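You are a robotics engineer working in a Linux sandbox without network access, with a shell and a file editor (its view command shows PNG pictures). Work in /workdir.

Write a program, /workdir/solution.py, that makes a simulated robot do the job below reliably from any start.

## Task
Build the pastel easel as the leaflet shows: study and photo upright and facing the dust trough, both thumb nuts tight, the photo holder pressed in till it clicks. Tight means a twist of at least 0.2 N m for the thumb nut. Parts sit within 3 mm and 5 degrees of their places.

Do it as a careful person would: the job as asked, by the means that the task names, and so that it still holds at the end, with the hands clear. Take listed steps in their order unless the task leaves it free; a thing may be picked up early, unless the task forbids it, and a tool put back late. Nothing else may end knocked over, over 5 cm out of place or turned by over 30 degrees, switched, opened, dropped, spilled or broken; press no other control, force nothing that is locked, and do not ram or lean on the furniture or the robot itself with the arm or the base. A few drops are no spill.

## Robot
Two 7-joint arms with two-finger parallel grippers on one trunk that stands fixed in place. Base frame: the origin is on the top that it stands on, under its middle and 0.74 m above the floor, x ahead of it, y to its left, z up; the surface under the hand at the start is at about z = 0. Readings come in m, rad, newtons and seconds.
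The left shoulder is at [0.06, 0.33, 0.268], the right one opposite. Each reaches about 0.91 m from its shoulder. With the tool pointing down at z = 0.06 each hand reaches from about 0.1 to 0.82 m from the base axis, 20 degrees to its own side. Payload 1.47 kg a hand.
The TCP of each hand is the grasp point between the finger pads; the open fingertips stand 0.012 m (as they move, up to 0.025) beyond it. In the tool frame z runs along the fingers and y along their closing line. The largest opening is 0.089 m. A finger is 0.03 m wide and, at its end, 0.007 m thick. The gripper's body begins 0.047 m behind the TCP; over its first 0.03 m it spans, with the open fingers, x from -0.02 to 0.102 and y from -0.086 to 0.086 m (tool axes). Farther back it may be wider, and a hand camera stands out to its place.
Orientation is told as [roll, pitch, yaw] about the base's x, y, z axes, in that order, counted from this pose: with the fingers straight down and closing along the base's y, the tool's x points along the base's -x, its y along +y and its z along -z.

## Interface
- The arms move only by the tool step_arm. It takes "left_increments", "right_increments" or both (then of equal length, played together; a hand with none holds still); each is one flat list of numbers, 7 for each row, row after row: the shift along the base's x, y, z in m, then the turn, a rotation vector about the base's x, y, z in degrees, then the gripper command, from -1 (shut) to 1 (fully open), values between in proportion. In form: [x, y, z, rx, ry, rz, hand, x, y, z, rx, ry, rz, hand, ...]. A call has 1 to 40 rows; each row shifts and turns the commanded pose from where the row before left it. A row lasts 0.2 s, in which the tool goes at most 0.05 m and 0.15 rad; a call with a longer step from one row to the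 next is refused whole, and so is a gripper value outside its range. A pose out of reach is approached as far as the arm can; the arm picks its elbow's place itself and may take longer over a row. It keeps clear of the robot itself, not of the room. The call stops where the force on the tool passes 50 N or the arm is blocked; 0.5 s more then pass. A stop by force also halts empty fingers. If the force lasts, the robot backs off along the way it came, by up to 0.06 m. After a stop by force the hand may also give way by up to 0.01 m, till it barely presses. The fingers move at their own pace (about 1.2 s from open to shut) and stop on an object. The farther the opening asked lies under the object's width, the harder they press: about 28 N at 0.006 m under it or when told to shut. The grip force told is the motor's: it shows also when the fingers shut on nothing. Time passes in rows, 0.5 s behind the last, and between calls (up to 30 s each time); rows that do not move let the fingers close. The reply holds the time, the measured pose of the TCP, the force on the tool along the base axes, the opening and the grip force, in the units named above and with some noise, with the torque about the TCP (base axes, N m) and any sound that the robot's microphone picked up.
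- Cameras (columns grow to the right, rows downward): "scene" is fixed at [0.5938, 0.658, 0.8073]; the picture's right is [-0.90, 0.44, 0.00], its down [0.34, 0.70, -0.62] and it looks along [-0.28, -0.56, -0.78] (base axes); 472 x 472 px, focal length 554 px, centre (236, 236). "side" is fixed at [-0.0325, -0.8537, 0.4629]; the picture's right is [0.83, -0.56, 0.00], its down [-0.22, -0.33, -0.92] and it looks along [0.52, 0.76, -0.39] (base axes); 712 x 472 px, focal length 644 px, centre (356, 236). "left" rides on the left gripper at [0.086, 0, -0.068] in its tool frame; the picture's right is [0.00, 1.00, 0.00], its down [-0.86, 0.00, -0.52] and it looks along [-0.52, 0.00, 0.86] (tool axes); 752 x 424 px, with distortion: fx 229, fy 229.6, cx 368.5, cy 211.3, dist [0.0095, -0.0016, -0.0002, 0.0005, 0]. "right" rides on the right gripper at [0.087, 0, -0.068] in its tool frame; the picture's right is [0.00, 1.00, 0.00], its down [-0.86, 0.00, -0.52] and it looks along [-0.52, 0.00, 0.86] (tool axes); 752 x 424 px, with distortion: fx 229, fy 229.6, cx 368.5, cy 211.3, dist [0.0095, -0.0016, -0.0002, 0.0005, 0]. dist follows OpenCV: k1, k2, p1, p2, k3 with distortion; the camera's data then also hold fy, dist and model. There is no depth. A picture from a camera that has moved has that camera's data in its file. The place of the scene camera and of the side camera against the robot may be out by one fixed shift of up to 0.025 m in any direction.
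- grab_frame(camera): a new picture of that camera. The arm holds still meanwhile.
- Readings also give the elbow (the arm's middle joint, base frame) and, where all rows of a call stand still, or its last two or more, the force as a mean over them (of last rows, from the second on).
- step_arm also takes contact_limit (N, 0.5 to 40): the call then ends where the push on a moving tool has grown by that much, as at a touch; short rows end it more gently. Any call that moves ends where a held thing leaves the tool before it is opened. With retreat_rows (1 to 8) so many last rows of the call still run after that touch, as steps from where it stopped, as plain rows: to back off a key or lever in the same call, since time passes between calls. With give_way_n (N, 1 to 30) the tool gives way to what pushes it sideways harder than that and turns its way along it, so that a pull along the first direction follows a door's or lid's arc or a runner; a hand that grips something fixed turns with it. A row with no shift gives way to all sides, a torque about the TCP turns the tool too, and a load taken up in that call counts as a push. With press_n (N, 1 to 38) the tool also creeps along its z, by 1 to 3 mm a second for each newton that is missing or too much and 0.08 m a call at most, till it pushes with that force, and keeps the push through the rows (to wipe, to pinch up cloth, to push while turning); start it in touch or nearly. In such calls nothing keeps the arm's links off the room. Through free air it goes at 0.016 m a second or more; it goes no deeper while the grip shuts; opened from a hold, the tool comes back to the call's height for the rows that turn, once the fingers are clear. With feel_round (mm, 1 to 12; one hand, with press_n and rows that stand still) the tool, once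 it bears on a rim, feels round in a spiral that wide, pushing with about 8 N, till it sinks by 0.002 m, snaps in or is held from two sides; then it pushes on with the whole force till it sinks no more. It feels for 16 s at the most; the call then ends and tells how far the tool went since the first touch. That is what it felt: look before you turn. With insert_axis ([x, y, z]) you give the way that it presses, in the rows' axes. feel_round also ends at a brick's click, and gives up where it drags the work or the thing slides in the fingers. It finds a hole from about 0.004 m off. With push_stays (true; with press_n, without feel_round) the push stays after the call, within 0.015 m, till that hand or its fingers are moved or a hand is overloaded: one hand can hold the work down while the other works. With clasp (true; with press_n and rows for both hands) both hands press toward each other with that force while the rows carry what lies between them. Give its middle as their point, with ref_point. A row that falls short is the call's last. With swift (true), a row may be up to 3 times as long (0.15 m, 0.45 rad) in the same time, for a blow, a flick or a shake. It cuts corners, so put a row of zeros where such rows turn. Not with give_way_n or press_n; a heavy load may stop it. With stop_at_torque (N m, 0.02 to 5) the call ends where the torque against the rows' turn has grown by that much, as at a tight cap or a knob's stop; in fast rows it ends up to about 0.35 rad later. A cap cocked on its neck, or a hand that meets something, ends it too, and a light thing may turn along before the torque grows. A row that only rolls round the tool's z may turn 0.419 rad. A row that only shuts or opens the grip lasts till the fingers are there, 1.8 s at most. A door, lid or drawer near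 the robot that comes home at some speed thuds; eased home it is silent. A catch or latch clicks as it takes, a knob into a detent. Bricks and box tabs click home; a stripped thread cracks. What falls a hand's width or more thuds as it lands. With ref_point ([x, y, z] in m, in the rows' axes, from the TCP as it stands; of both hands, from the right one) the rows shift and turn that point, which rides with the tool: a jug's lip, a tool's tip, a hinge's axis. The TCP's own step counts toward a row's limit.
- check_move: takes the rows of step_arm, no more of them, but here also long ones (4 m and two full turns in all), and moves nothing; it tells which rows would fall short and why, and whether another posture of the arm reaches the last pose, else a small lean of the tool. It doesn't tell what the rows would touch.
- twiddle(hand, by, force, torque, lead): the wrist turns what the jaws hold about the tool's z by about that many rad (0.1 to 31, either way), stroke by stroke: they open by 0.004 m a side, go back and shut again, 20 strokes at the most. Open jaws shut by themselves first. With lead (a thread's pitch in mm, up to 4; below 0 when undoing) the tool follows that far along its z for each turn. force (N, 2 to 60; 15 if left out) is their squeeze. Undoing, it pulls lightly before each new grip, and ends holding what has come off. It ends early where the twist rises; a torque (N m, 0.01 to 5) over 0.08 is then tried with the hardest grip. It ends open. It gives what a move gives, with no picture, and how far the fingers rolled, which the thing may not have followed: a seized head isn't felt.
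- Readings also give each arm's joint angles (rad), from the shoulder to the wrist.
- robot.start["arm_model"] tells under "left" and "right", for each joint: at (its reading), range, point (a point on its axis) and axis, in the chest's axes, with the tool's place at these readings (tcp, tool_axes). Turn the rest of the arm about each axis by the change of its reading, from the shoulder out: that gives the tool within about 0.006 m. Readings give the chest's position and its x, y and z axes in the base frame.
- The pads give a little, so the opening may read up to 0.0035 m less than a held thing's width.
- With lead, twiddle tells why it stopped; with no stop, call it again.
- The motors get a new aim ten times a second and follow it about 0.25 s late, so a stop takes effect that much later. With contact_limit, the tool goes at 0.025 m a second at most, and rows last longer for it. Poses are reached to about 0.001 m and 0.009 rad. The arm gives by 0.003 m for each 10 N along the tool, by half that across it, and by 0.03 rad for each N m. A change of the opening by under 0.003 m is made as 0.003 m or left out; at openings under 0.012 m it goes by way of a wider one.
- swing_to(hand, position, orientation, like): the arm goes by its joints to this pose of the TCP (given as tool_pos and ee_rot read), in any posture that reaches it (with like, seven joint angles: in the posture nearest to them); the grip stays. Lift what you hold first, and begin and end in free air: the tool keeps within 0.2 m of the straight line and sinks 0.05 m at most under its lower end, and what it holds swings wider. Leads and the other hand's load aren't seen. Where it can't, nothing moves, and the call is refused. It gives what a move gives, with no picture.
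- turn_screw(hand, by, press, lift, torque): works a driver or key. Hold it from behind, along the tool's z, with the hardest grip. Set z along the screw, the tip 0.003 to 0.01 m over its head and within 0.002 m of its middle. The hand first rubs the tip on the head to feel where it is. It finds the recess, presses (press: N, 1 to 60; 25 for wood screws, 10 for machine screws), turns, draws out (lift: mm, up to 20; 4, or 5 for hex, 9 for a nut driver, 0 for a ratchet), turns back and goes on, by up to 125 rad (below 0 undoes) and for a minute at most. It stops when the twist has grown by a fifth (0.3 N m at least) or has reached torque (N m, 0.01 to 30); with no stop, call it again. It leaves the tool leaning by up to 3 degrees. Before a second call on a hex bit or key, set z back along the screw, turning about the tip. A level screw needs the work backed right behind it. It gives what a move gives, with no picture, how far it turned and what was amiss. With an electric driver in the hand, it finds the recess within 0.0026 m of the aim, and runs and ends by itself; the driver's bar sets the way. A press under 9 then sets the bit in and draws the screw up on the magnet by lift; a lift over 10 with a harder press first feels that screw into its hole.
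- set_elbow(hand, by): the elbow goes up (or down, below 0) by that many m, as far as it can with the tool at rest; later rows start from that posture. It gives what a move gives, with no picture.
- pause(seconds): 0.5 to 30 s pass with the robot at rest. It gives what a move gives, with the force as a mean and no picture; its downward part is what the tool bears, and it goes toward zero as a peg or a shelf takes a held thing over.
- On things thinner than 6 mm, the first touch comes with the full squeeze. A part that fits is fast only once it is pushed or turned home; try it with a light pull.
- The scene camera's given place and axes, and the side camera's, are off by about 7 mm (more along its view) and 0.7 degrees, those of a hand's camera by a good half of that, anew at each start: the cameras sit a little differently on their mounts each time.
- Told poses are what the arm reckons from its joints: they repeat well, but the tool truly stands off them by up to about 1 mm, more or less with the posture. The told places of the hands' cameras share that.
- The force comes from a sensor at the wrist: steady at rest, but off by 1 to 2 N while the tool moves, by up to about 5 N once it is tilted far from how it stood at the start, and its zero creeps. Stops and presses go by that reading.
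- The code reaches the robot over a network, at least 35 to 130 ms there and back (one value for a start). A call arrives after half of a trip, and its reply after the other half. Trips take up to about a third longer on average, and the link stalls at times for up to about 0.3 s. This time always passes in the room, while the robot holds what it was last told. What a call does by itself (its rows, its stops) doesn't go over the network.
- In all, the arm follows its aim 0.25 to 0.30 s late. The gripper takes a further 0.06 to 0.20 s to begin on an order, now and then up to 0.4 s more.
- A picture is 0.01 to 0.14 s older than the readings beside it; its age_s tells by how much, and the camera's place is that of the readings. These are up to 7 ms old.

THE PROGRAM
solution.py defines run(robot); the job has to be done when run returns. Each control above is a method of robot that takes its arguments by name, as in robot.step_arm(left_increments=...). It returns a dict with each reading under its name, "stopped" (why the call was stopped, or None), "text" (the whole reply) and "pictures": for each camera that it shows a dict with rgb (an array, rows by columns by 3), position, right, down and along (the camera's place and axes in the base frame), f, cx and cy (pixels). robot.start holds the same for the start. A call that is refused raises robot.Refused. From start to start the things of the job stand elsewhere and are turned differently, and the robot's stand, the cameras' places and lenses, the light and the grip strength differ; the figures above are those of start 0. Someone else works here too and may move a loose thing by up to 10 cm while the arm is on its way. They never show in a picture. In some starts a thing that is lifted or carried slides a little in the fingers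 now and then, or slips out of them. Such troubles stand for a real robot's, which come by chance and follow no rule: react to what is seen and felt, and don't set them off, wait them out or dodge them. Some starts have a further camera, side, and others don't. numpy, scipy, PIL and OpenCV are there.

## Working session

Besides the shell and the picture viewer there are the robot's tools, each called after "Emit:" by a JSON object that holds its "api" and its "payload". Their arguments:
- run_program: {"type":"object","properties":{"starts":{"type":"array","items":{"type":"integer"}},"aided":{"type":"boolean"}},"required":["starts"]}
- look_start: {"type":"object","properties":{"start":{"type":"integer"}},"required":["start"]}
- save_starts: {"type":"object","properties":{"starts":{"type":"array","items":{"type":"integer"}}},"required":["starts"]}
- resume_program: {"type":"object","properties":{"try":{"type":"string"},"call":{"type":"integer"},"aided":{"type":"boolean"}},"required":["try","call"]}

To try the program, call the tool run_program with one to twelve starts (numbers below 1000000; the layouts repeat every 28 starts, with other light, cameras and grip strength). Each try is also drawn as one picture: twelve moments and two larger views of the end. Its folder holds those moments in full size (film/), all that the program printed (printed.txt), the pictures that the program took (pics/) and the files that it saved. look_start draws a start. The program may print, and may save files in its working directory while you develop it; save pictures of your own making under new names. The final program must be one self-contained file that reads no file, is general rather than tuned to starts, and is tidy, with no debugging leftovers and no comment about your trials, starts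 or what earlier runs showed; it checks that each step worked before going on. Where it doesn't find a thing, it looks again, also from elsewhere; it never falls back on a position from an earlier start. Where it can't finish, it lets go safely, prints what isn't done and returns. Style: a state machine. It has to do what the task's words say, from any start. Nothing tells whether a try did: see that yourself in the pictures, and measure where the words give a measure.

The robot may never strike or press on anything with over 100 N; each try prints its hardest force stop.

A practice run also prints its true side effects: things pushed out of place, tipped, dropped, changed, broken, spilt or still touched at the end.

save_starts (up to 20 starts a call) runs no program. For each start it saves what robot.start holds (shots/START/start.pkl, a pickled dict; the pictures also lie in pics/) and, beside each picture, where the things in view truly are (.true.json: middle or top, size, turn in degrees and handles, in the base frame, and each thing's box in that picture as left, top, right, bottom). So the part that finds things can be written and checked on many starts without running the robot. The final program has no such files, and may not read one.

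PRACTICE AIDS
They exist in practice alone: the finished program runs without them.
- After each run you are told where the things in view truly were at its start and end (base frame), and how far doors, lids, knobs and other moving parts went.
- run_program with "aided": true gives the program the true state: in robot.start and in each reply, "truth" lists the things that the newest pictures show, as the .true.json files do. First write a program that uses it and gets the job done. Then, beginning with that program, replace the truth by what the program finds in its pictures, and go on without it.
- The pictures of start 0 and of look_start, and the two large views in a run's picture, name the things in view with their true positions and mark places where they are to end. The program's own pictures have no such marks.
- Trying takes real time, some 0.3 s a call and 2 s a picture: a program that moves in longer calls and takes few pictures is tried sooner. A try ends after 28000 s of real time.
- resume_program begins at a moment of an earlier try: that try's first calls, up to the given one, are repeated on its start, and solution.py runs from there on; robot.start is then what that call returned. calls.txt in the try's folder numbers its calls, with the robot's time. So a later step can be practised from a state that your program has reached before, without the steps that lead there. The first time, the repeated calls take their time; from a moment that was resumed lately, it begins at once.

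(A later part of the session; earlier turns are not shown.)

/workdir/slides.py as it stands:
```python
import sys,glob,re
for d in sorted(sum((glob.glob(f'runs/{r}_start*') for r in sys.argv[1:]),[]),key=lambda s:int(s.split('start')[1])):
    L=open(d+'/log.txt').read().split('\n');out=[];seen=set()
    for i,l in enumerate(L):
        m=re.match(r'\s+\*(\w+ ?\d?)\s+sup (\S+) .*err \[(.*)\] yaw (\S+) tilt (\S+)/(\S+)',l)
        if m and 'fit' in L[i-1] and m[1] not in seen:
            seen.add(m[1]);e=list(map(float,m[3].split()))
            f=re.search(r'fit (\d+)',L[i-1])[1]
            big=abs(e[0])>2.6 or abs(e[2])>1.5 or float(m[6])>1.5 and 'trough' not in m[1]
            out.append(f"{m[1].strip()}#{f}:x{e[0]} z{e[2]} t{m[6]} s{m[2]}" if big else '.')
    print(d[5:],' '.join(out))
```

```bash
cd /workdir && cat dev.py dv.py vis.py plantest.py st.py t_held.py heldset.py lg build.py
```

```text
"""dev helpers: truth -> poses, logging"""
import sys,os,time,pickle,traceback
sys.path.insert(0,'/workdir')
from easel import *
import easel
from dv import draw,fmt,fo,sheet
TN={'easel base':'base','grooved post':'post','hand rest fork':'fork','mounted sunset study':'study','ledge rail':'ledge','top rail':'rail','small photo card':'photo','dust trough':'trough','red hand rest stick':'stick','thumb nut':'nut','photo holder':'holder','grey batten rest':'rest','grey parts stand':'stand'}
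def truth_where(truth,stand=True):
    out={}
    for t in truth:
        n=TN.get(t['name'])
        if n is None: continue
        if n in('post','fork','nut'): n+=' 2' if n+' 1' in out else ' 1'
        sh=SHAPES[n];c=np.array(t['centre'])
        T=shift(*c)@turn(Z,t['yaw']*DEG)
        if n=='holder' and t['tilt']>60: T=T@turn(X,90*DEG)
        if n in('stand','rest'): T[2,3]=0;out[n]=T
        else: out[n]=T@shift(*-sh.middle)
    if 'stand' in out and stand:
        for n,T in IN_STAND.items(): out[n]=out['stand']@T
    return out
def truth_all(start):
    import json,glob
    seen={}
    for f in glob.glob(f'/workdir/shots/{start%28}/pics/*.true.json'):
        for t in json.load(open(f))['things']: seen[(t['name'],tuple(t['centre']))]=t
    return list(seen.values())
def fill(where):
    if 'stand' not in where:
        where['stand']=level(where['study'])@inv(IN_STAND['study']); where['stand'][2,3]=0
        for n,T in IN_STAND.items(): where[n]=where['stand']@T
    return where
def truth_clutter(truth):
    c=np.zeros(CELLS)
    for t in truth:
        if t['name'] in TN: continue
        sx,sy,sz=t['size'];g=np.stack(np.meshgrid(np.arange(-sx/2,sx/2+.004,.004),np.arange(-sy/2,sy/2+.004,.004),[0]),-1).reshape(-1,3)
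        P=apply(shift(*t['centre'])@turn(Z,t['yaw']*DEG),g);h=np.full(len(P),t['foot_top_z'][1])
        if 'leaflet' in t['name']:
            s=np.sign(turn(Z,t['yaw']*DEG)[:2,1]@np.array(t['centre'][:2])); h=h*np.clip((s*g[:,1]+sy/2)/0.09,0,1)
        np.maximum.at(c,cells(P),h)
    return c

np.set_printoptions(precision=3,suppress=True,linewidth=160)
class DevJob(Job):
    n=0;truth=None;calls=0;aided=False
    def __init__(self,robot):
        Job.__init__(self,robot)
        self.truth=robot.start.get('truth')
        for name in ('step_arm','grab_frame','check_move','twiddle','pause','swing_to','set_elbow'):
            if hasattr(robot,name): setattr(robot,name,self.spy(name,getattr(robot,name)))
    def spy(self,name,f):
        def g(**k):
            self.calls+=1
            r=f(**k)
            if name=='grab_frame': self.truth=r.get('truth')
            heard=[t for t in r['text'].split('\n') if 'heard' in t]
            if heard: self.note('   HEARD',heard)
            if r.get('stopped') and 'as much as was asked' not in r['stopped']: self.note('   STOPPED',r['stopped'])
            return r
        return g
    def note(self,*a):
        with open('log.txt','a') as f: print(f"[{self.rig.reading['time_s']:.0f}]",*a,file=f)
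    def err(self,name,b,view):
        c=[t for t in self.truth or [] if TN.get(t['name'])==name.split()[0]]
        if not c: return ''
        w=b.world(view);m=apply(w,b.shape.middle);t=min(c,key=lambda t:norm(m-t['centre']))
        R=level(view.tool@DOWN@turn(Z,math.pi))[:3,:3] if view.tool is not None else np.eye(3)
        return f"err {np.round((m-t['centre'])@R/MM,1)} yaw {wrap(2*(heading(w)-t['yaw']*DEG))/2/DEG:.1f} tilt {math.acos(min(1,w[2,2]))/DEG:.1f}/{t['tilt']}"
    def show(self,tag,bodies,views):
        self.n+=1
        import re
        names=re.findall(r'[a-z]+(?: \d)?',tag) if tag!='cal' else ['base']
        self.note(f'  fit {self.n}',*[f'\n      {"*" if b.held else " "}{nm:7s} sup {b.support:.2f} n {b.count:3.0f} off {np.round(fo(b.freedoms[0].offset),1)} {self.err(nm,b,views[-1])}' for nm,b in zip(names,bodies)])
        os.makedirs('fits',exist_ok=True)
        pickle.dump((names,[(b.prior,b.pose,b.held) for b in bodies],dict(self.where),[(v.rgb.astype(np.uint8),v.told,v.focal,v.centre,v.dist,v.mount.offset,v.tool,v.gap) for v in views],self.truth),open(f'fits/{self.n:03d}.pkl','wb'))
    def enter(self,state):
        self.note('==',state.name,self.steps[0].part if self.steps else '','call',self.calls)
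        os.makedirs('states',exist_ok=True)
        c=self.choice
        d=dict(state=state.name,steps=[s.part for s in self.steps],choice=c and (c.arm.side,c.grip,c.seat),built=self.built,where=self.where,active=self.active and self.active.side,clutter=self.scene.clutter,
               arms={a.side:(a.chain,a.mount,a.grip,a.load,a.aim) for a in self.rig.arms},calls=self.calls,n=self.n,time=self.rig.reading['time_s'])
        pickle.dump(d,open(f'states/{self.calls:04d}_{state.name}.pkl','wb'))
    def restore(self,f):
        d=pickle.load(open(f,'rb'))
        self.where.update(d['where']);self.built=d['built'];self.active=d['active'] and getattr(self.rig,d['active']);self.scene.clutter=d['clutter']
        self.steps=[s for s in STEPS if s.part in d['steps']];self.calls=d['calls'];self.n=d['n']
        if d['choice']: self.choice=Plan(getattr(self.rig,d['choice'][0]),*d['choice'][1:])
        for a in self.rig.arms: a.chain,a.mount,a.grip,a.load,a.aim=d['arms'][a.side]
        return State[d['state']]
class AidedJob(DevJob):
    def survey(self):
        truth=truth_all(int(os.getcwd().split('start')[-1]))
        self.where.update(fill(truth_where(truth)));self.scene.clutter=truth_clutter(truth)
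        self.active=self.rig.left
        self.calibrate(self.rig.right);self.calibrate(self.rig.left)
        return State.PLAN
    searches=0
    def search(self):
        self.searches+=1
        if self.searches>4: return State.END
        n=self.step.part;w=truth_where(self.truth,False)
        c=[v for k,v in w.items() if k.split()[0]==n.split()[0]]
        self.where[n]=min(c,key=lambda v:apart(v,self.where[n])[0])
        self.note('searched',fmt(self.where[n]))
        return State.PLAN

    def recover(self):
        name=self.step.part;arm=self.arm
        if arm.load and arm.gap>0.5*arm.load.width:
            self.note('still held');return State.END
        arm.load=None;arm.grip=1.0
        x,y,z=arm.pose[:3,3];views=[]
        try:
            for k in (0,1,2):
                self.travel(arm,*(self.aloft(hand_pose((max(x,.27),y,0.27),arm.sign*(60+120*k+d)*DEG)) for d in (0,30)));views.append(arm.look())
        except Setback as e: self.note('nolook',e)
        self.show('drop',[],views)
        for t in self.truth or []:
            if TN.get(t['name'])==name.split()[0]: self.note('DROPPED',t['name'],t['centre'],t['yaw'],t['tilt'],'hand',(x,y,z))
        needs={'post':'ledge study rail nut holder photo','rail':'nut holder photo','holder':'photo','fork':'stick','ledge':'study'}.get(name.split()[0],'').split()
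        self.steps=[s for s in self.steps if s.part!=name and s.part.split()[0] not in needs]
        for n in [name]: self.where.pop(n,None)
        return State.PLAN if self.steps else State.FINISH
from easel import *
from vis import load,gam,up,sheet,rect
from devlib import rpy2R
NOM=shift(0.0867,0,-0.068)@turn(Y,-31.13*DEG)@turn(Z,90*DEG)
def mkview(f,mounts,hand=None):
    d=load(f);pic=d['pic'];rd=d['read']
    if 'left_tool_pos' not in rd:
        v=View(pic,mounts[hand]);v.tool=v.told@inv(NOM);v.fingers=finger_shape(89);return v
    hand=hand or d['hand'] or min(('left','right'),key=lambda h:norm(np.array(rd[h+'_tool_pos'])-pic['position']))
    return View(pic,mounts[hand],pose(rpy2R(rd[hand+'_ee_rot']),rd[hand+'_tool_pos']),rd[hand+'_finger_gap'])
def draw(view,bodies,others=(),s=2,crop=None,g=0.7):
    im=gam(up(view.rgb[:,:,::-1].astype(np.uint8),s),g)
    alluv=[]
    for b in bodies:
        p,n,dk=visible_edges(b,view,list(bodies)+list(others))
        if len(p)<3: continue
        uv=view.project(apply(b.world(view),p));alluv.append(uv)
        m,c=find_edges(view,uv,n,dk,2)
        for (u,v),mm,cc in zip(uv,m,c):
            col=(0,255,0) if abs(mm)<0.6 and cc>0.4 else (0,255,255) if cc>0.4 and abs(mm)<1.2 else (0,0,255)
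            cv2.circle(im,(int(round(((u+.5)*s-.5)*16)),int(round(((v+.5)*s-.5)*16))),16,col,-1,cv2.LINE_AA,4)
    if crop and alluv:
        a=np.concatenate(alluv);lo=np.maximum((a.min(0)-crop)*s,0).astype(int);hi=((a.max(0)+crop)*s).astype(int)
        im=im[lo[1]:hi[1],lo[0]:hi[0]]
    return im[::-1,::-1]
def fmt(T): return f"{np.round(T[:3,3]*1000,1)} {np.round(Rotation.from_matrix(T[:3,:3]).as_euler('xyz',degrees=True),2)}"
def fo(o): return np.round(o/([MM]*3+[DEG]*3),2)
def tune(make,params,body,views,others=(),rounds=3):
    """least squares on shape params"""
    params=dict(params)
    for it in range(rounds):
        body.shape=make(**params); 
        if body.spread is not None: fit([body],views,others,reaches=(3,2,2))
        A=[];b=[];W=[]
        for v in views:
            where=body.world(v);eye=apply(inv(where),v.camera[:3,3])
            p,n,dk=visible_edges(body,v,others)
            if len(p)<3: continue
            o0=body.shape.outline(eye)[:,0]
            idx=np.array([np.abs(o0-x).sum(1).argmin() for x in p])
            uv=v.project(apply(where,p));m,c=find_edges(v,uv,n,dk,3 if it==0 else 2)
            cols=[]
            for k in params:
                for e in (1e-3,-1e-3):
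                    o1=make(**{**params,k:params[k]+e}).outline(eye)[:,0] if (k,e,id(v)) else None
                    if len(o1)==len(o0): break
                cols.append(((v.project(apply(where,o1[idx]))-uv)*n).sum(1)/e if len(o1)==len(o0) else np.zeros(len(p)))
            A.append(np.array(cols).T);b.append(m);W.append(c/(1+(m/0.8)**2))
        A=np.concatenate(A);b=np.concatenate(b);W=np.concatenate(W)
        H=A.T@(A*W[:,None])+np.eye(len(params))*0.1
        d=np.linalg.solve(H,A.T@(W*b))
        for k,x in zip(params,d): params[k]+=x
    body.shape=make(**params)
    return {k:round(float(x),2) for k,x in params.items()}
def loadfit(f):
    tag,bs,where,vs=load(f)[:4]; views=[]
    for rgb,told,focal,centre,dist,off,tool,gap in vs:
        m=Freedom((5,5,5,.6,.6,.6));m.offset=off
        v=View(dict(rgb=rgb,right=told[:3,0],down=told[:3,1],along=told[:3,2],position=told[:3,3],f=focal[0],fy=focal[1],cx=centre[0],cy=centre[1],dist=dist),m,tool,gap)
        views.append(v)
    return tag,bs,where,views
def zoom(view,point,half,s=6,g=0.6):
    u,v=view.project(np.array(point)).round().astype(int)
    im=cv2.copyMakeBorder(view.rgb[:,:,::-1].astype(np.uint8),300,300,300,300,cv2.BORDER_CONSTANT)
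    return gam(up(im[v+300-half:v+300+half,u+300-half:u+300+half],s),g)[::-1,::-1]
import cv2,numpy as np,pickle
def load(f): return pickle.load(open(f,'rb'))
def proj(pic,P):
    P=np.asarray(P,float)
    Rm=np.array([pic['right'],pic['down'],pic['along']])
    Q=(P-pic['position'])@Rm.T
    x=Q[...,0]/Q[...,2];y=Q[...,1]/Q[...,2]
    if 'dist' in pic:
        k1,k2,p1,p2,k3=pic['dist'];r2=x*x+y*y
        s=1+k1*r2+k2*r2*r2+k3*r2**3
        x,y=x*s+2*p1*x*y+p2*(r2+2*x*x),y*s+p1*(r2+2*y*y)+2*p2*x*y
    return np.stack([pic['cx']+pic['f']*x,pic['cy']+pic.get('fy',pic['f'])*y],-1)
def rect(pic,o,u,v,w,h,res):
    """o centre, u right, v down"""
    a=(np.arange(int(w/res))+.5)*res-w/2;b=(np.arange(int(h/res))+.5)*res-h/2
    P=np.array(o)+a[None,:,None]*np.array(u)+b[:,None,None]*np.array(v)
    uv=proj(pic,P).astype(np.float32)
    return cv2.remap(pic['rgb'],uv[...,0],uv[...,1],cv2.INTER_CUBIC)[:,:,::-1]
def gam(im,g=0.7): return (255*(im/255.)**g).astype(np.uint8)
def sheet(ims,cols,out='tmp/a.png'):
    h=max(i.shape[0] for i in ims);w=max(i.shape[1] for i in ims)
    ims=[cv2.copyMakeBorder(np.ascontiguousarray(i),0,h-i.shape[0],0,w-i.shape[1],cv2.BORDER_CONSTANT) for i in ims]
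    while len(ims)%cols: ims.append(np.zeros_like(ims[0]))
    cv2.imwrite(out,np.vstack([np.hstack(ims[i:i+cols]) for i in range(0,len(ims),cols)]))
def up(im,s): return cv2.resize(np.ascontiguousarray(im),None,fx=s,fy=s,interpolation=cv2.INTER_CUBIC)
import sys,time
from dev import *
class Fake:
    class Refused(Exception): pass
    def __init__(s,n): s.start=pickle.load(open(f'/workdir/shots/{n}/start.pkl','rb'))
class J(Job):
    def note(s,*a): s.out.append(f'{a[1]}:{a[2]}{a[3][0]}{a[4]}')
def parked(job,arm):
    r=next(routes(arm,arm.aim,arm.joints,hand_pose((0.25,0.62*arm.sign,0.36),arm.sign*200*DEG),job.scene.skyline()))
    arm.aim=r[0][-1];job.rig.reading[arm.side+'_joint angles']=r[1]
for n in map(int,sys.argv[1:]):
    job=J(Fake(n));job.out=[];t=truth_all(n);t0=time.time()
    job.where.update(fill(truth_where(t)));job.scene.clutter=truth_clutter(t)
    for a in job.rig.arms: parked(job,a)
    while job.steps:
        try: job.plan();seat=job.seat
        except Setback as e:
            job.out.append('!!'+job.step.part); job.choice=Plan(None,None,0 if '2' not in job.step.part else -1);seat=job.seat
        if job.step.depth==0: job.out.append(str(seat[:2,3].round(2)))
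        job.where[job.step.part]=seat;job.steps.pop(0)
    print(n,' '.join(job.out),f'{time.time()-t0:.0f}s',flush=True)
"""load a saved state offline"""
from dev import *
class Fake:
    class Refused(Exception): pass
    def __init__(s,n): s.start=pickle.load(open(f'/workdir/shots/{n%28}/start.pkl','rb'))
def load_state(f):
    n=int(f.split('start')[-1].split('/')[0])
    job=DevJob(Fake(n));job.note=lambda *a:print(*a);job.restore(f)
    return job
from heldset import *
def grain(view,blur=1.0):
    rgb=view.soft;light=rgb.mean(-1,keepdims=True)
    ch=np.concatenate([light,rgb-light],-1)
    gx=cv2.Sobel(ch,cv2.CV_32F,1,0)/8/(light+15);gy=cv2.Sobel(ch,cv2.CV_32F,0,1)/8/(light+15)
    xx,xy,yy=(gx*gx).sum(-1),(gx*gy).sum(-1),(gy*gy).sum(-1)
    f=np.stack([xx-yy,2*xy],-1)/(xx+yy+0.025**2)[...,None]
    return cv2.GaussianBlur(f,(0,0),blur)
def scan(body,view,moves):
    p,n,dark=visible_edges(body,view,[])
    cross=np.abs(n[:,1])>0.7
    w=np.where(cross,0.5/max(cross.sum(),4),0.5/max((~cross).sum(),4))
    T=inv(view.camera)@view.tool@moves@body.pose
    q=np.einsum('hij,nj->hni',T[:,:3,:3],p)+T[:,None,:3,3]
    uv=view.pixels(q)
    g=view.sample(uv,grain(view))
    n2=np.stack([n[:,0]**2-n[:,1]**2,2*n[:,0]*n[:,1]],-1)
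    return (g*n2).sum(-1)@w,cross.sum(),len(p)
DX,DZ,TH=np.arange(-3,3.1,1),np.arange(-2,40,.8),np.arange(-24,24.1,.8)
G=np.array(list(itertools.product(DX,DZ,TH)))
def moves(width):
    c=shift(z=fingertip(width)/2)
    M=np.tile(np.eye(4),(len(G),1,1));M[:,:3,:3]=Rotation.from_euler('y',G[:,2:],degrees=True).as_matrix();M[:,0,3]=G[:,0]*MM;M[:,2,3]=G[:,1]*MM
    return c@M@inv(c)
if __name__=='__main__':
    rows=[]
    for tag,name,b,v,truth in cases():
        prior,firm=b[0][0],b[0][1]
        body=Body(SHAPES[name],firm,held=True);t0=time.time()
        M=moves(v.gap);s,nc,n=scan(body,v,M)
        near=(np.abs(G[:,0])<=1)&(np.abs(G[:,1])<=1.3)&(np.abs(G[:,2])<=.9)
        k=(s-0.004*G[:,0]**2).argmax()
        tt,tilt=truth_in_tool(name,firm,v,truth)
        e0=(apply(firm,body.shape.middle)-tt)/MM;e1=(apply(M[k]@firm,body.shape.middle)-tt)/MM
        rows.append((name.split()[0],f'{tag:18s} {name:7s} n{n:3d}/{nc:2d} firm {s[near].max():.2f} best {s[k]:.2f} at {G[k].round(1)} e0 {e0[[0,2]].round(1)} e1 {e1[[0,2]].round(1)} tilt {tilt}',s[k]-s[near].max(),np.abs(e0).max()))
    for kind in dict.fromkeys(r[0] for r in rows):
        R=[r for r in rows if r[0]==kind]
        print(kind,len(R),'gain pct',np.percentile([r[2] for r in R],[50,75,90]).round(2))
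        for r in R:
            if r[2]>0.06 or r[3]>2.8: print('  ',r[1])
import glob,pickle,re
from dev import *
from dv import loadfit,load
def cases(runs=('015','016')):
    for r in runs:
        for d in sorted(glob.glob(f'runs/{r}_start*')):
            for f in sorted(glob.glob(d+'/fits/*.pkl')):
                D=load(f)
                if len(D[1])==2 and D[1][0][2]:
                    n,b,w,vs=loadfit(f)
                    yield f[5:].replace('/fits/',':')[:-4],n[0],b,vs[0],D[4]
def truth_in_tool(name,prior,view,truth):
    c=[t for t in truth if TN.get(t['name'])==name.split()[0]]
    m=apply(view.tool@prior,SHAPES[name].middle)
    t=min(c,key=lambda t:norm(m-t['centre']))
    return apply(inv(view.tool),np.array(t['centre'])),t['tilt']
#!/bin/bash
# lg RUN START [from-pattern] 
sed -n "/${3:-.}/,\$p" runs/$1_start$2/log.txt | sed 's/the force on the tool changed by as much as was asked; the commanded pose now lies on the row.s line, as far along as the tool got/TOUCH/' | grep -v '^left_\|^right_\|^chest\|^time_s\|down None\|up None' | cut -c1-220
import glob
open('/workdir/easel.py','w').write(''.join(open(f).read() for f in sorted(glob.glob('/workdir/src/?_*.py'))))
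```

```bash
cd /workdir && ./lg 016 9 "== AIM study" | head -60; python slides.py 015 016 2>&1 | tail -40
```

```text
[223] == AIM study call 136
[229]   fit 22 
      *study   sup 0.71 n  66 off [-0.3  0.2  0.1  0.  -0.   0.2] err [ 1.3 -0.1  0. ] yaw 0.2 tilt 0.3/1 
      *study   sup 0.78 n  67 off [ 1.  -0.   2.1  0.3  1.   0.3] err [ 3.4  0.3 -2.5] yaw 0.1 tilt 1.0/1
[229]   fit 23 
       base    sup 0.87 n 182 off [ 1.3  0.  -0.3  0.2  0.   0.4] err [ 0.6  0.7 -0.9] yaw -0.5 tilt 0.1/0 
       post 1  sup 0.83 n  45 off [ 0.  -0.   0.   0.2  0.   0. ] err [ 0.9 -0.5 -0.8] yaw -1.3 tilt 0.2/0 
       post 2  sup 0.92 n  14 off [-0.   0.  -0.  -0.1 -0.   0.1] err [-1.   0.6 -1.1] yaw -1.4 tilt 0.4/0 
       ledge   sup 0.95 n  27 off [ 0.  0. -0. -0. -0.  0.] err [ 0.5 -0.3 -1. ] yaw -0.5 tilt 0.1/0
[231]   fit 24 
      *study   sup 0.62 n  60 off [-0.5  0.2  0.1  0.1 -0.  -0.1] err [ 0.5 -0.7 -0.2] yaw -0.1 tilt 0.2/1 
      *study   sup 0.89 n  68 off [0.2 0.3 4.6 0.  0.9 0.3] err [ 1.8 -0.7 -5.2] yaw -0.5 tilt 1.0/1
[231]   fit 25 
       base    sup 0.82 n 186 off [ 0.1  0.4  0.6  0.1  0.  -0. ] err [ 0.5  0.4 -0.4] yaw -0.5 tilt 0.2/0 
       post 1  sup 0.77 n  43 off [ 0.  -0.   0.   0.   0.1  0.1] err [ 0.6 -0.8 -0.1] yaw -1.2 tilt 0.1/0 
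       post 2  sup 0.95 n  11 off [-0.   0.  -0.  -0.  -0.   0.1] err [-1.2  0.5 -0.5] yaw -1.4 tilt 0.4/0 
       ledge   sup 0.93 n  25 off [ 0.   0.2 -0.  -0.  -0.  -0. ] err [ 0.3 -0.5 -0.4] yaw -0.6 tilt 0.1/0
[231] == INSERT study call 142
[232]    aim 0.0 0.0 [ -0.9  -0.1 124.2] [-0.1  0.3 -0.2] [-0.1  0.1 -0.8] [-0.02 -0.04  0.  ] 0.0049
[235]    free [ -0.7  -0.1 114.2] [-0.1  0.2 -0.2] [ 0.  -0.1 -0.3] [0.02 0.01 0.  ] 0.0049
[237]    touch [-1.7  0.1 97.1] [ 0.2  0.1 -0. ] [ 1.8 -1.2 -0.1] [-0.08 -0.13  0.02] 0.0049
[237]     push [ 0.66  -0.452  0.   ]
[240]    touch [-2.8  0.2 93.8] [ 0.2  0.3 -0. ] [ 1.5 -0.9 -0.3] [-0.07 -0.1   0.01] 0.0049
[240]     push [ 0.678 -0.424  0.   ]
[242]    touch [-3.2 -0.1 92.4] [0.1 0.3 0.1] [ 2.  -1.4  0.1] [-0.12 -0.04  0.05] 0.0049
[242]     push [ 0.651 -0.465  0.   ]
[244]    touch [-3.9  0.4 90.7] [ 0.1  0.3 -0. ] [ 1.4 -0.8 -0.8] [-0.12 -0.14  0.02] 0.0049
[244]     push [ 0.686 -0.412  0.   ]
[246]    touch [-4.3  0.6 89.4] [ 0.2  0.3 -0. ] [ 1.5 -1.  -0.5] [-0.07 -0.11  0.01] 0.0049
[246]     push [ 0.659 -0.453  0.   ]
[248]    touch [-5.3  0.4 88.2] [0.2 0.3 0.1] [ 1.7 -1.1  0. ] [-0.09 -0.01  0.04] 0.0049
[248]     push [ 0.666 -0.444  0.   ]
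[249] SETBACK INSERT the study jams
[249] == RECOVER study call 156
[249] still held
016_start0 . . . . . . . . stick#55:x-0.5 z-0.4 t13 s0.68
016_start1 . . . study#22:x-2.0 z4.6 t4 s0.66
015_start2 . . . . . . . .
016_start3 
016_start5 . .
016_start6 . . . study#22:x-11.0 z13.4 t15 s0.56
016_start7 . . . . . . .
016_start8 . . . . . . trough#41:x0.6 z3.5 t11 s0.58
016_start9 . . . .
015_start10 . . . . . . . .
015_start11 . . . . . . . .
016_start13 . . . . . . .
016_start16 . . . . . . . . stick#53:x0.9 z-0.7 t13 s0.85
015_start18 . . . . . . .
016_start19 . . . . . . . fork 1#49:x-0.5 z3.7 t0 s0.34
016_start20 . . ledge#19:x-1.0 z2.6 t3 s0.39 study#25:x-0.1 z16.5 t0 s0.57
015_start24 post 1#4:x-0.6 z2.3 t1 s0.73 . .
015_start26 
```

```bash
cd /workdir && for s in 1 6 ; do ./lg 016 $s "== PRESS holder" | grep -v '^      ' | head -70; done; ls runs/016_start1 runs/ | head -80
```

```text
runs/:
002_start1
004_start12
005_start10
006_start11
007_start11
008_start11
009_start17
009_start18
009_start3
009_start4
010_start10
010_start11
010_start3
011_start10
011_start11
011_start18
012_start10
012_start11
013_start11
014_start14
014_start15
015_start10
015_start11
015_start18
015_start2
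015_start24
015_start26
016_start0
016_start1
016_start13
016_start16
016_start19
016_start20
016_start3
016_start5
016_start6
016_start7
016_start8
016_start9
017_start5

runs/016_start1:
calls.txt
film
film.png
fits
log.txt
pics
printed.txt
solution.py
states
```

```bash
cd /workdir && grep -l "== PRESS" runs/01[56]*/log.txt; for s in 7 8; do ./lg 016 $s "== PRESS holder" | grep -v '^       ' | head -42; done
```

```text
runs/016_start13/log.txt
runs/016_start19/log.txt
runs/016_start7/log.txt
runs/016_start8/log.txt
[338] == PRESS holder call 210
[339]    aim 0.0 0.0 [ 0.2  0.7 13.5] [ 0.  -0.1 -0. ] [-0.5  1.2 -1.1] [-0.08  0.07  0.18] 0.032
[342]    touch [0.  0.3 3.7] [ 0. -0. -0.] [-0.8  1.9 -0.6] [-0.09  0.06  0.22] 0.032
[344]    touch [0.  0.  1.9] [ 0.  -0.1  0.1] [-0.6  1.8  0. ] [-0.07  0.1   0.19] 0.032
[347]    free [ 0.6 -0.3 -0.9] [-0.4 -0.3 -0.2] [-0.8  3.8 14.8] [-0.02  0.39  0.16] 0.032
[347]    HEARD ['heard: snap']
[349]    free [ 0.5  0.2 -5.7] [-0.3 -0.4 -0.1] [-1.8  4.1 20.8] [-0.11  0.56  0.13] 0.032
[350]    free [-0.1 -0.  -6. ] [ 0.2 -0.1  0.1] [-1.1  3.9 23.6] [-0.26  0.51  0.11] 0.032
[351]    free [ 0.1  0.3 -6. ] [ 0.  -0.1 -0.2] [-1.6  4.6 28. ] [-0.19  0.59  0.19] 0.032
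[351]   fit 38 
      *holder  sup 0.69 n  49 off [-0.  0. -0. -0. -0.  0.] err [ 1.2  0.4 -6.6] yaw 0.2 tilt 0.1/2 
      *holder  sup 0.69 n  49 off [-0.  -0.   0.1 -0.  -0.4  0. ] err [ 1.2  0.5 -6.7] yaw 0.2 tilt 0.4/2
[351] == RELEASE holder call 218
[354] SETBACK RELEASE the arm fell short
[354] == RECOVER holder call 220
[368]   fit 39
[368] DROPPED photo holder [0.39, 0.007, 0.2] -86.0 2 hand (np.float64(0.4455), np.float64(0.0108), np.float64(0.2512))
[368] == PLAN trough call 229
[368] plan trough 1.4 right 12 1
[368] == APPROACH trough call 229
[385]   fit 40 
[385] == GRASP trough call 238
[393] shut 0.0028 [-0.5  0.   0.7] 25.1
[395] lift None 0.0028 [-0.7  0.1 -0.4]
[395] == AIM trough call 244
[403]   fit 41 
      *trough  sup 0.67 n  45 off [-0.5 -0.2  0.4  0.1 -0.1 -0. ] err [-0.8 -0.8 -1.4] yaw 0.3 tilt 10.8/11 
      *trough  sup 0.68 n  52 off [-0.4  0.   1.3  0.  -0.1  0.1] err [-0.7 -1.2 -2.2] yaw 0.2 tilt 10.8/11
[353] == PRESS holder call 215
[354]    aim 0.0 0.0 [ 0.6 -0.3 13.7] [-0.2  0.1  0.1] [ 0.5  0.  -0.3] [-0.05  0.04 -0.07] 0.032
[358]    touch [-0.2  0.   2.9] [-0.2  0.2 -0. ] [ 0.1 -0.1 -0.5] [-0.02  0.01 -0.06] 0.032
[360]    touch [ 0.4 -0.8  0.5] [-0.2  0.  -0.2] [ 0.1 -0.6 -0.7] [-0.01  0.03 -0.07] 0.032
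[362]    touch [ 0.8 -0.7 -1.7] [-0.4  0.  -0.3] [-0.4 -0.1  1.2] [-0.07  0.08 -0.06] 0.032
[364]    free [ 1.3 -0.8 -1.9] [-0.9 -0.3 -0.1] [-2.   0.6 16.5] [-0.28  0.42 -0.1 ] 0.032
[364]    HEARD ['heard: snap']
[366]    free [ 0.9 -0.2 -6. ] [-0.2  0.  -0.1] [-1.7  0.  22.9] [-0.3   0.49 -0.08] 0.032
[368]    free [ 1.  -0.3 -6. ] [-0.1  0.   0. ] [-2.1  0.2 28.6] [-0.36  0.51 -0.14] 0.032
[368]   fit 38 
      *holder  sup 0.68 n  51 off [-0.2  0.1 -0.  -0.  -0.  -0. ] err [ 2.1 -0.1 -6.8] yaw -0.1 tilt 0.0/3 
      *holder  sup 0.69 n  52 off [-0.5  0.2  0.4 -0.  -0.2 -0. ] err [ 2.3 -0.1 -7.4] yaw -0.1 tilt 0.1/3
[368] == RELEASE holder call 223
[371] SETBACK RELEASE the arm fell short
[371] == RECOVER holder call 225
[385]   fit 39
[385] DROPPED photo holder [0.342, 0.025, 0.2] -48.0 3 hand (np.float64(0.3826), np.float64(0.0659), np.float64(0.2541))
[385] == PLAN trough call 234
[387] plan trough 1.4 right 12 1
[387] == APPROACH trough call 235
[402]   fit 40 
[402] == GRASP trough call 243
[410] shut 0.0028 [-0.2  0.3  0.1] 25.0
[412] lift None 0.0028 [-0.1  0.5 -0.8]
[412] == AIM trough call 249
[420]   fit 41 
      *trough  sup 0.58 n  47 off [-0.6  0.4 -0.1 -0.  -0.   0. ] err [ 0.6 -1.   3.5] yaw -0.1 tilt 10.8/11 
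      *trough  sup 0.83 n  43 off [-0.5 -0.2  2.8  0.  -0.9 -0.4] err [ 0.6 -1.   0.5] yaw 0.1 tilt 10.8/11
```

```bash
cd /workdir && ./lg 016 13 "== PLAN trough" | head -30;  ./lg 016 19 "== AIM fork 1" | head -60; ./lg 016 8 "== GRASP trough" | grep -v '^       [bplrsh][aoet]' | head -50
```

```text
[377] == PLAN trough call 230
[377] plan trough 1.49 right 1 0
[377] == APPROACH trough call 230
[392] SETBACK APPROACH the arm fell short
[392] == RECOVER trough call 237
[396] nolook the arm fell short
[396]   fit 40
[396] DROPPED dust trough [0.394, -0.343, 0.011] -6.0 0 hand (np.float64(0.3953), np.float64(-0.3587), np.float64(0.0891))
[396] == PLAN fork 1 call 239
[396] plan fork 1 0.79 left 3 3
[396] == APPROACH fork 1 call 239
[408]   fit 41 
       fork 1  sup 0.76 n 130 off [ 1.  -1.5 -0.   0.4 -0.   0.7] err [ 0.6  0.  -0. ] yaw 0.7 tilt 0.4/0
[408] == GRASP fork 1 call 247
[415] shut 0.0161 [-0.1  0.4  0.4] 28.3
[417] lift None 0.0161 [-0.3  0.3 -0.3]
[417] == AIM fork 1 call 253
[426]   fit 42 
      *fork 1  sup 0.73 n  62 off [-0.6  0.6  0.1 -0.1  0.1  0. ] err [ 0.2 -0.4  0.1] yaw -0.1 tilt 0.2/0 
      *fork 1  sup 0.77 n  68 off [-1.8  0.7  1.  -0.1  0.3  0.1] err [-0.9 -0.5 -0.8] yaw -0.1 tilt 0.3/0
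[476] == AIM fork 1 call 290
[483]   fit 49 
      *fork 1  sup 0.34 n  57 off [ 0.1  0.1 -0.1 -0.   0.1  0. ] err [-0.5 -0.4  3.7] yaw -0.2 tilt 0.2/0 
      *fork 1  sup 0.62 n  61 off [-7.6  0.2  8.8 -0.1  7.7  0. ] err [-5.8 -0.5 -5. ] yaw -0.2 tilt 7.4/0
[483]   fit 50 
       base    sup 0.74 n 215 off [-0.4  0.5 -0.3 -0.  -0.  -0. ] err [-1.2 -0.1 -0.1] yaw 0.6 tilt 0.3/0 
       post 1  sup 0.00 n   0 off [0. 0. 0. 0. 0. 0.] err [-1.3 -1.1 -0.1] yaw -1.4 tilt 0.3/0 
       post 2  sup 0.73 n  39 off [-0.   0.  -0.  -0.  -0.  -0.3] err [-1.1 -0.4  0.1] yaw 2.9 tilt 0.3/0 
       ledge   sup 0.79 n  36 off [ 0.   0.1 -0.  -0.  -0.   0. ] err [-1.7 -0.5  0.2] yaw -0.3 tilt 0.8/0 
       study   sup 0.00 n   0 off [0. 0. 0. 0. 0. 0.] err [-1.2  0.2  0. ] yaw -0.2 tilt 0.2/0 
       rail    sup 0.00 n   0 off [0. 0. 0. 0. 0. 0.] err [-1.5 -0.2 -0.2] yaw 0.5 tilt 0.2/0 
       holder  sup 0.00 n   0 off [0. 0. 0. 0. 0. 0.] err [-1.8 -0.9 -1.2] yaw -0.1 tilt 0.2/0 
       photo   sup 0.00 n   0 off [0. 0. 0. 0. 0. 0.] err [-2.1 -0.4 -0.2] yaw -0.3 tilt 0.3/0
[484]   fit 51 
      *fork 1  sup 0.37 n  57 off [ 0.7  0.2 -0.3 -0.1  0.2  0. ] err [ 1.6 -0.8  3.8] yaw -0.4 tilt 7.6/8 
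      *fork 1  sup 0.62 n  61 off [-7.5  0.2  8.1 -0.1  7.6  0. ] err [-5.3 -0.8 -3.5] yaw -0.4 tilt 0.2/8
[484]   fit 52 
       base    sup 0.74 n 203 off [-0.  -0.4  0.2 -0.2  0.   0. ] err [-0.9 -0.2  0.2] yaw 0.6 tilt 0.1/0 
       post 1  sup 0.00 n   0 off [0. 0. 0. 0. 0. 0.] err [-1.2 -1.2  0. ] yaw -1.4 tilt 0.5/0 
       post 2  sup 0.75 n  41 off [ 0.  -0.   0.  -0.  -0.  -0.2] err [-1.1 -0.5  0.2] yaw 2.7 tilt 0.3/0 
       ledge   sup 0.89 n  33 off [ 0.1 -0.1  0.   0.  -0.   0. ] err [-1.5 -0.7  0.4] yaw -0.2 tilt 1.0/0 
       study   sup 0.00 n   0 off [0. 0. 0. 0. 0. 0.] err [-1.2  0.1  0.1] yaw -0.2 tilt 0.2/0 
       rail    sup 0.00 n   0 off [0. 0. 0. 0. 0. 0.] err [-1.7 -0.3 -0.1] yaw 0.5 tilt 0.3/0 
       holder  sup 0.00 n   0 off [0. 0. 0. 0. 0. 0.] err [-2.  -1.  -1.1] yaw -0.1 tilt 0.1/0 
       photo   sup 0.00 n   0 off [0. 0. 0. 0. 0. 0.] err [-2.5 -0.5 -0. ] yaw -0.3 tilt 0.2/0
[484] == INSERT fork 1 call 296
[486]    aim 0.0 0.0 [-0.2  0.2 18.9] [0.2 0.  0. ] [ 0.  -1.2 -0.6] [0.18 0.01 0.  ] 0.0159
[489]    free [-0.2  0.8  9. ] [ 0.2  0.  -0. ] [-0.3 -2.2 -0.2] [ 0.09 -0.01 -0.01] 0.0159
[490]    free [-0.3  1.4  5.4] [ 0.4  0.2 -0. ] [-0.7 -3.5  0.2] [-0.01  0.07 -0.02] 0.0159
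[491]     push [-0.09  -0.343  0.   ]
[493]    touch [-0.3  1.3  4.4] [-0.1  0.  -0.1] [-0.5 -2.6 -0.3] [ 0.06  0.05 -0.03] 0.0159
[493]     push [-0.269 -0.753  0.   ]
[495]    free [-0.7  0.9  5.7] [ 0.   0.  -0.2] [-0.2 -4.  -0.6] [ 0.09  0.   -0.02] 0.0159
[496]     push [-0.03  -0.373  0.   ]
[498]    touch [-0.1  1.3  4.4] [-0.2  0.  -0.1] [-0.1 -1.7  0.1] [ 0.14  0.03 -0.04] 0.0159
[498]     push [-0.157 -0.784  0.   ]
[500]    free [-0.2  1.2  5. ] [-0.3 -0.   0. ] [ 0.1 -1.6 -0.9] [ 0.24  0.02 -0.01] 0.0159
[501]     push [-0.03 -0.03  0.  ]
[503]    touch [-0.9  1.2  4.2] [-0.3  0.  -0.1] [ 0.1 -0.6 -1.1] [ 0.16 -0.11 -0.02] 0.0159
[503]     push [ 0.132  0.789 -0.   ]
[505]    free [0.4 1.3 5.4] [0.  0.  0.1] [ 1.  -0.2 -3.3] [ 0.03 -0.33  0.02] 0.0159
[506]     push [ 0.209  0.254 -0.   ]
[509]    touch [-0.3  1.4  4.7] [ 0.1 -0.1  0. ] [ 0.9 -0.8 -0.4] [ 0.19 -0.01 -0.07] 0.0159
[509]     push [0.731 0.325 0.   ]
[510]    free [-0.8  1.2  5.5] [ 0.2 -0.1  0.2] [-0.5 -1.1 -0.3] [ 0.11  0.01 -0.01] 0.0159
[511]     push [-0.06  -0.015  0.   ]
[514]    touch [-0.7  1.3  4.6] [ 0.  -0.2 -0. ] [-0.7 -1.  -0.1] [ 0.07  0.02 -0.04] 0.0159
[514]     push [-0.769  0.22   0.   ]
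[515]    free [-0.1  1.   5.6] [ 0.1 -0.1 -0. ] [ 0.1 -2.  -0.4] [ 0.11  0.08 -0.01] 0.0159
[516]     push [ 0.    -0.164  0.   ]
[519]    touch [-0.2  1.1  4.3] [ 0.  -0.1 -0.1] [-0.2 -1.2 -0.3] [ 0.1   0.03 -0.06] 0.0159
[519]     push [-0.8  0.   0. ]
[520] SETBACK INSERT the fork 1 jams
[520] == RECOVER fork 1 call 328
[520] still held
[402] == GRASP trough call 243
[410] shut 0.0028 [-0.2  0.3  0.1] 25.0
[412] lift None 0.0028 [-0.1  0.5 -0.8]
[412] == AIM trough call 249
[420]   fit 41 
      *trough  sup 0.58 n  47 off [-0.6  0.4 -0.1 -0.  -0.   0. ] err [ 0.6 -1.   3.5] yaw -0.1 tilt 10.8/11 
      *trough  sup 0.83 n  43 off [-0.5 -0.2  2.8  0.  -0.9 -0.4] err [ 0.6 -1.   0.5] yaw 0.1 tilt 10.8/11
```

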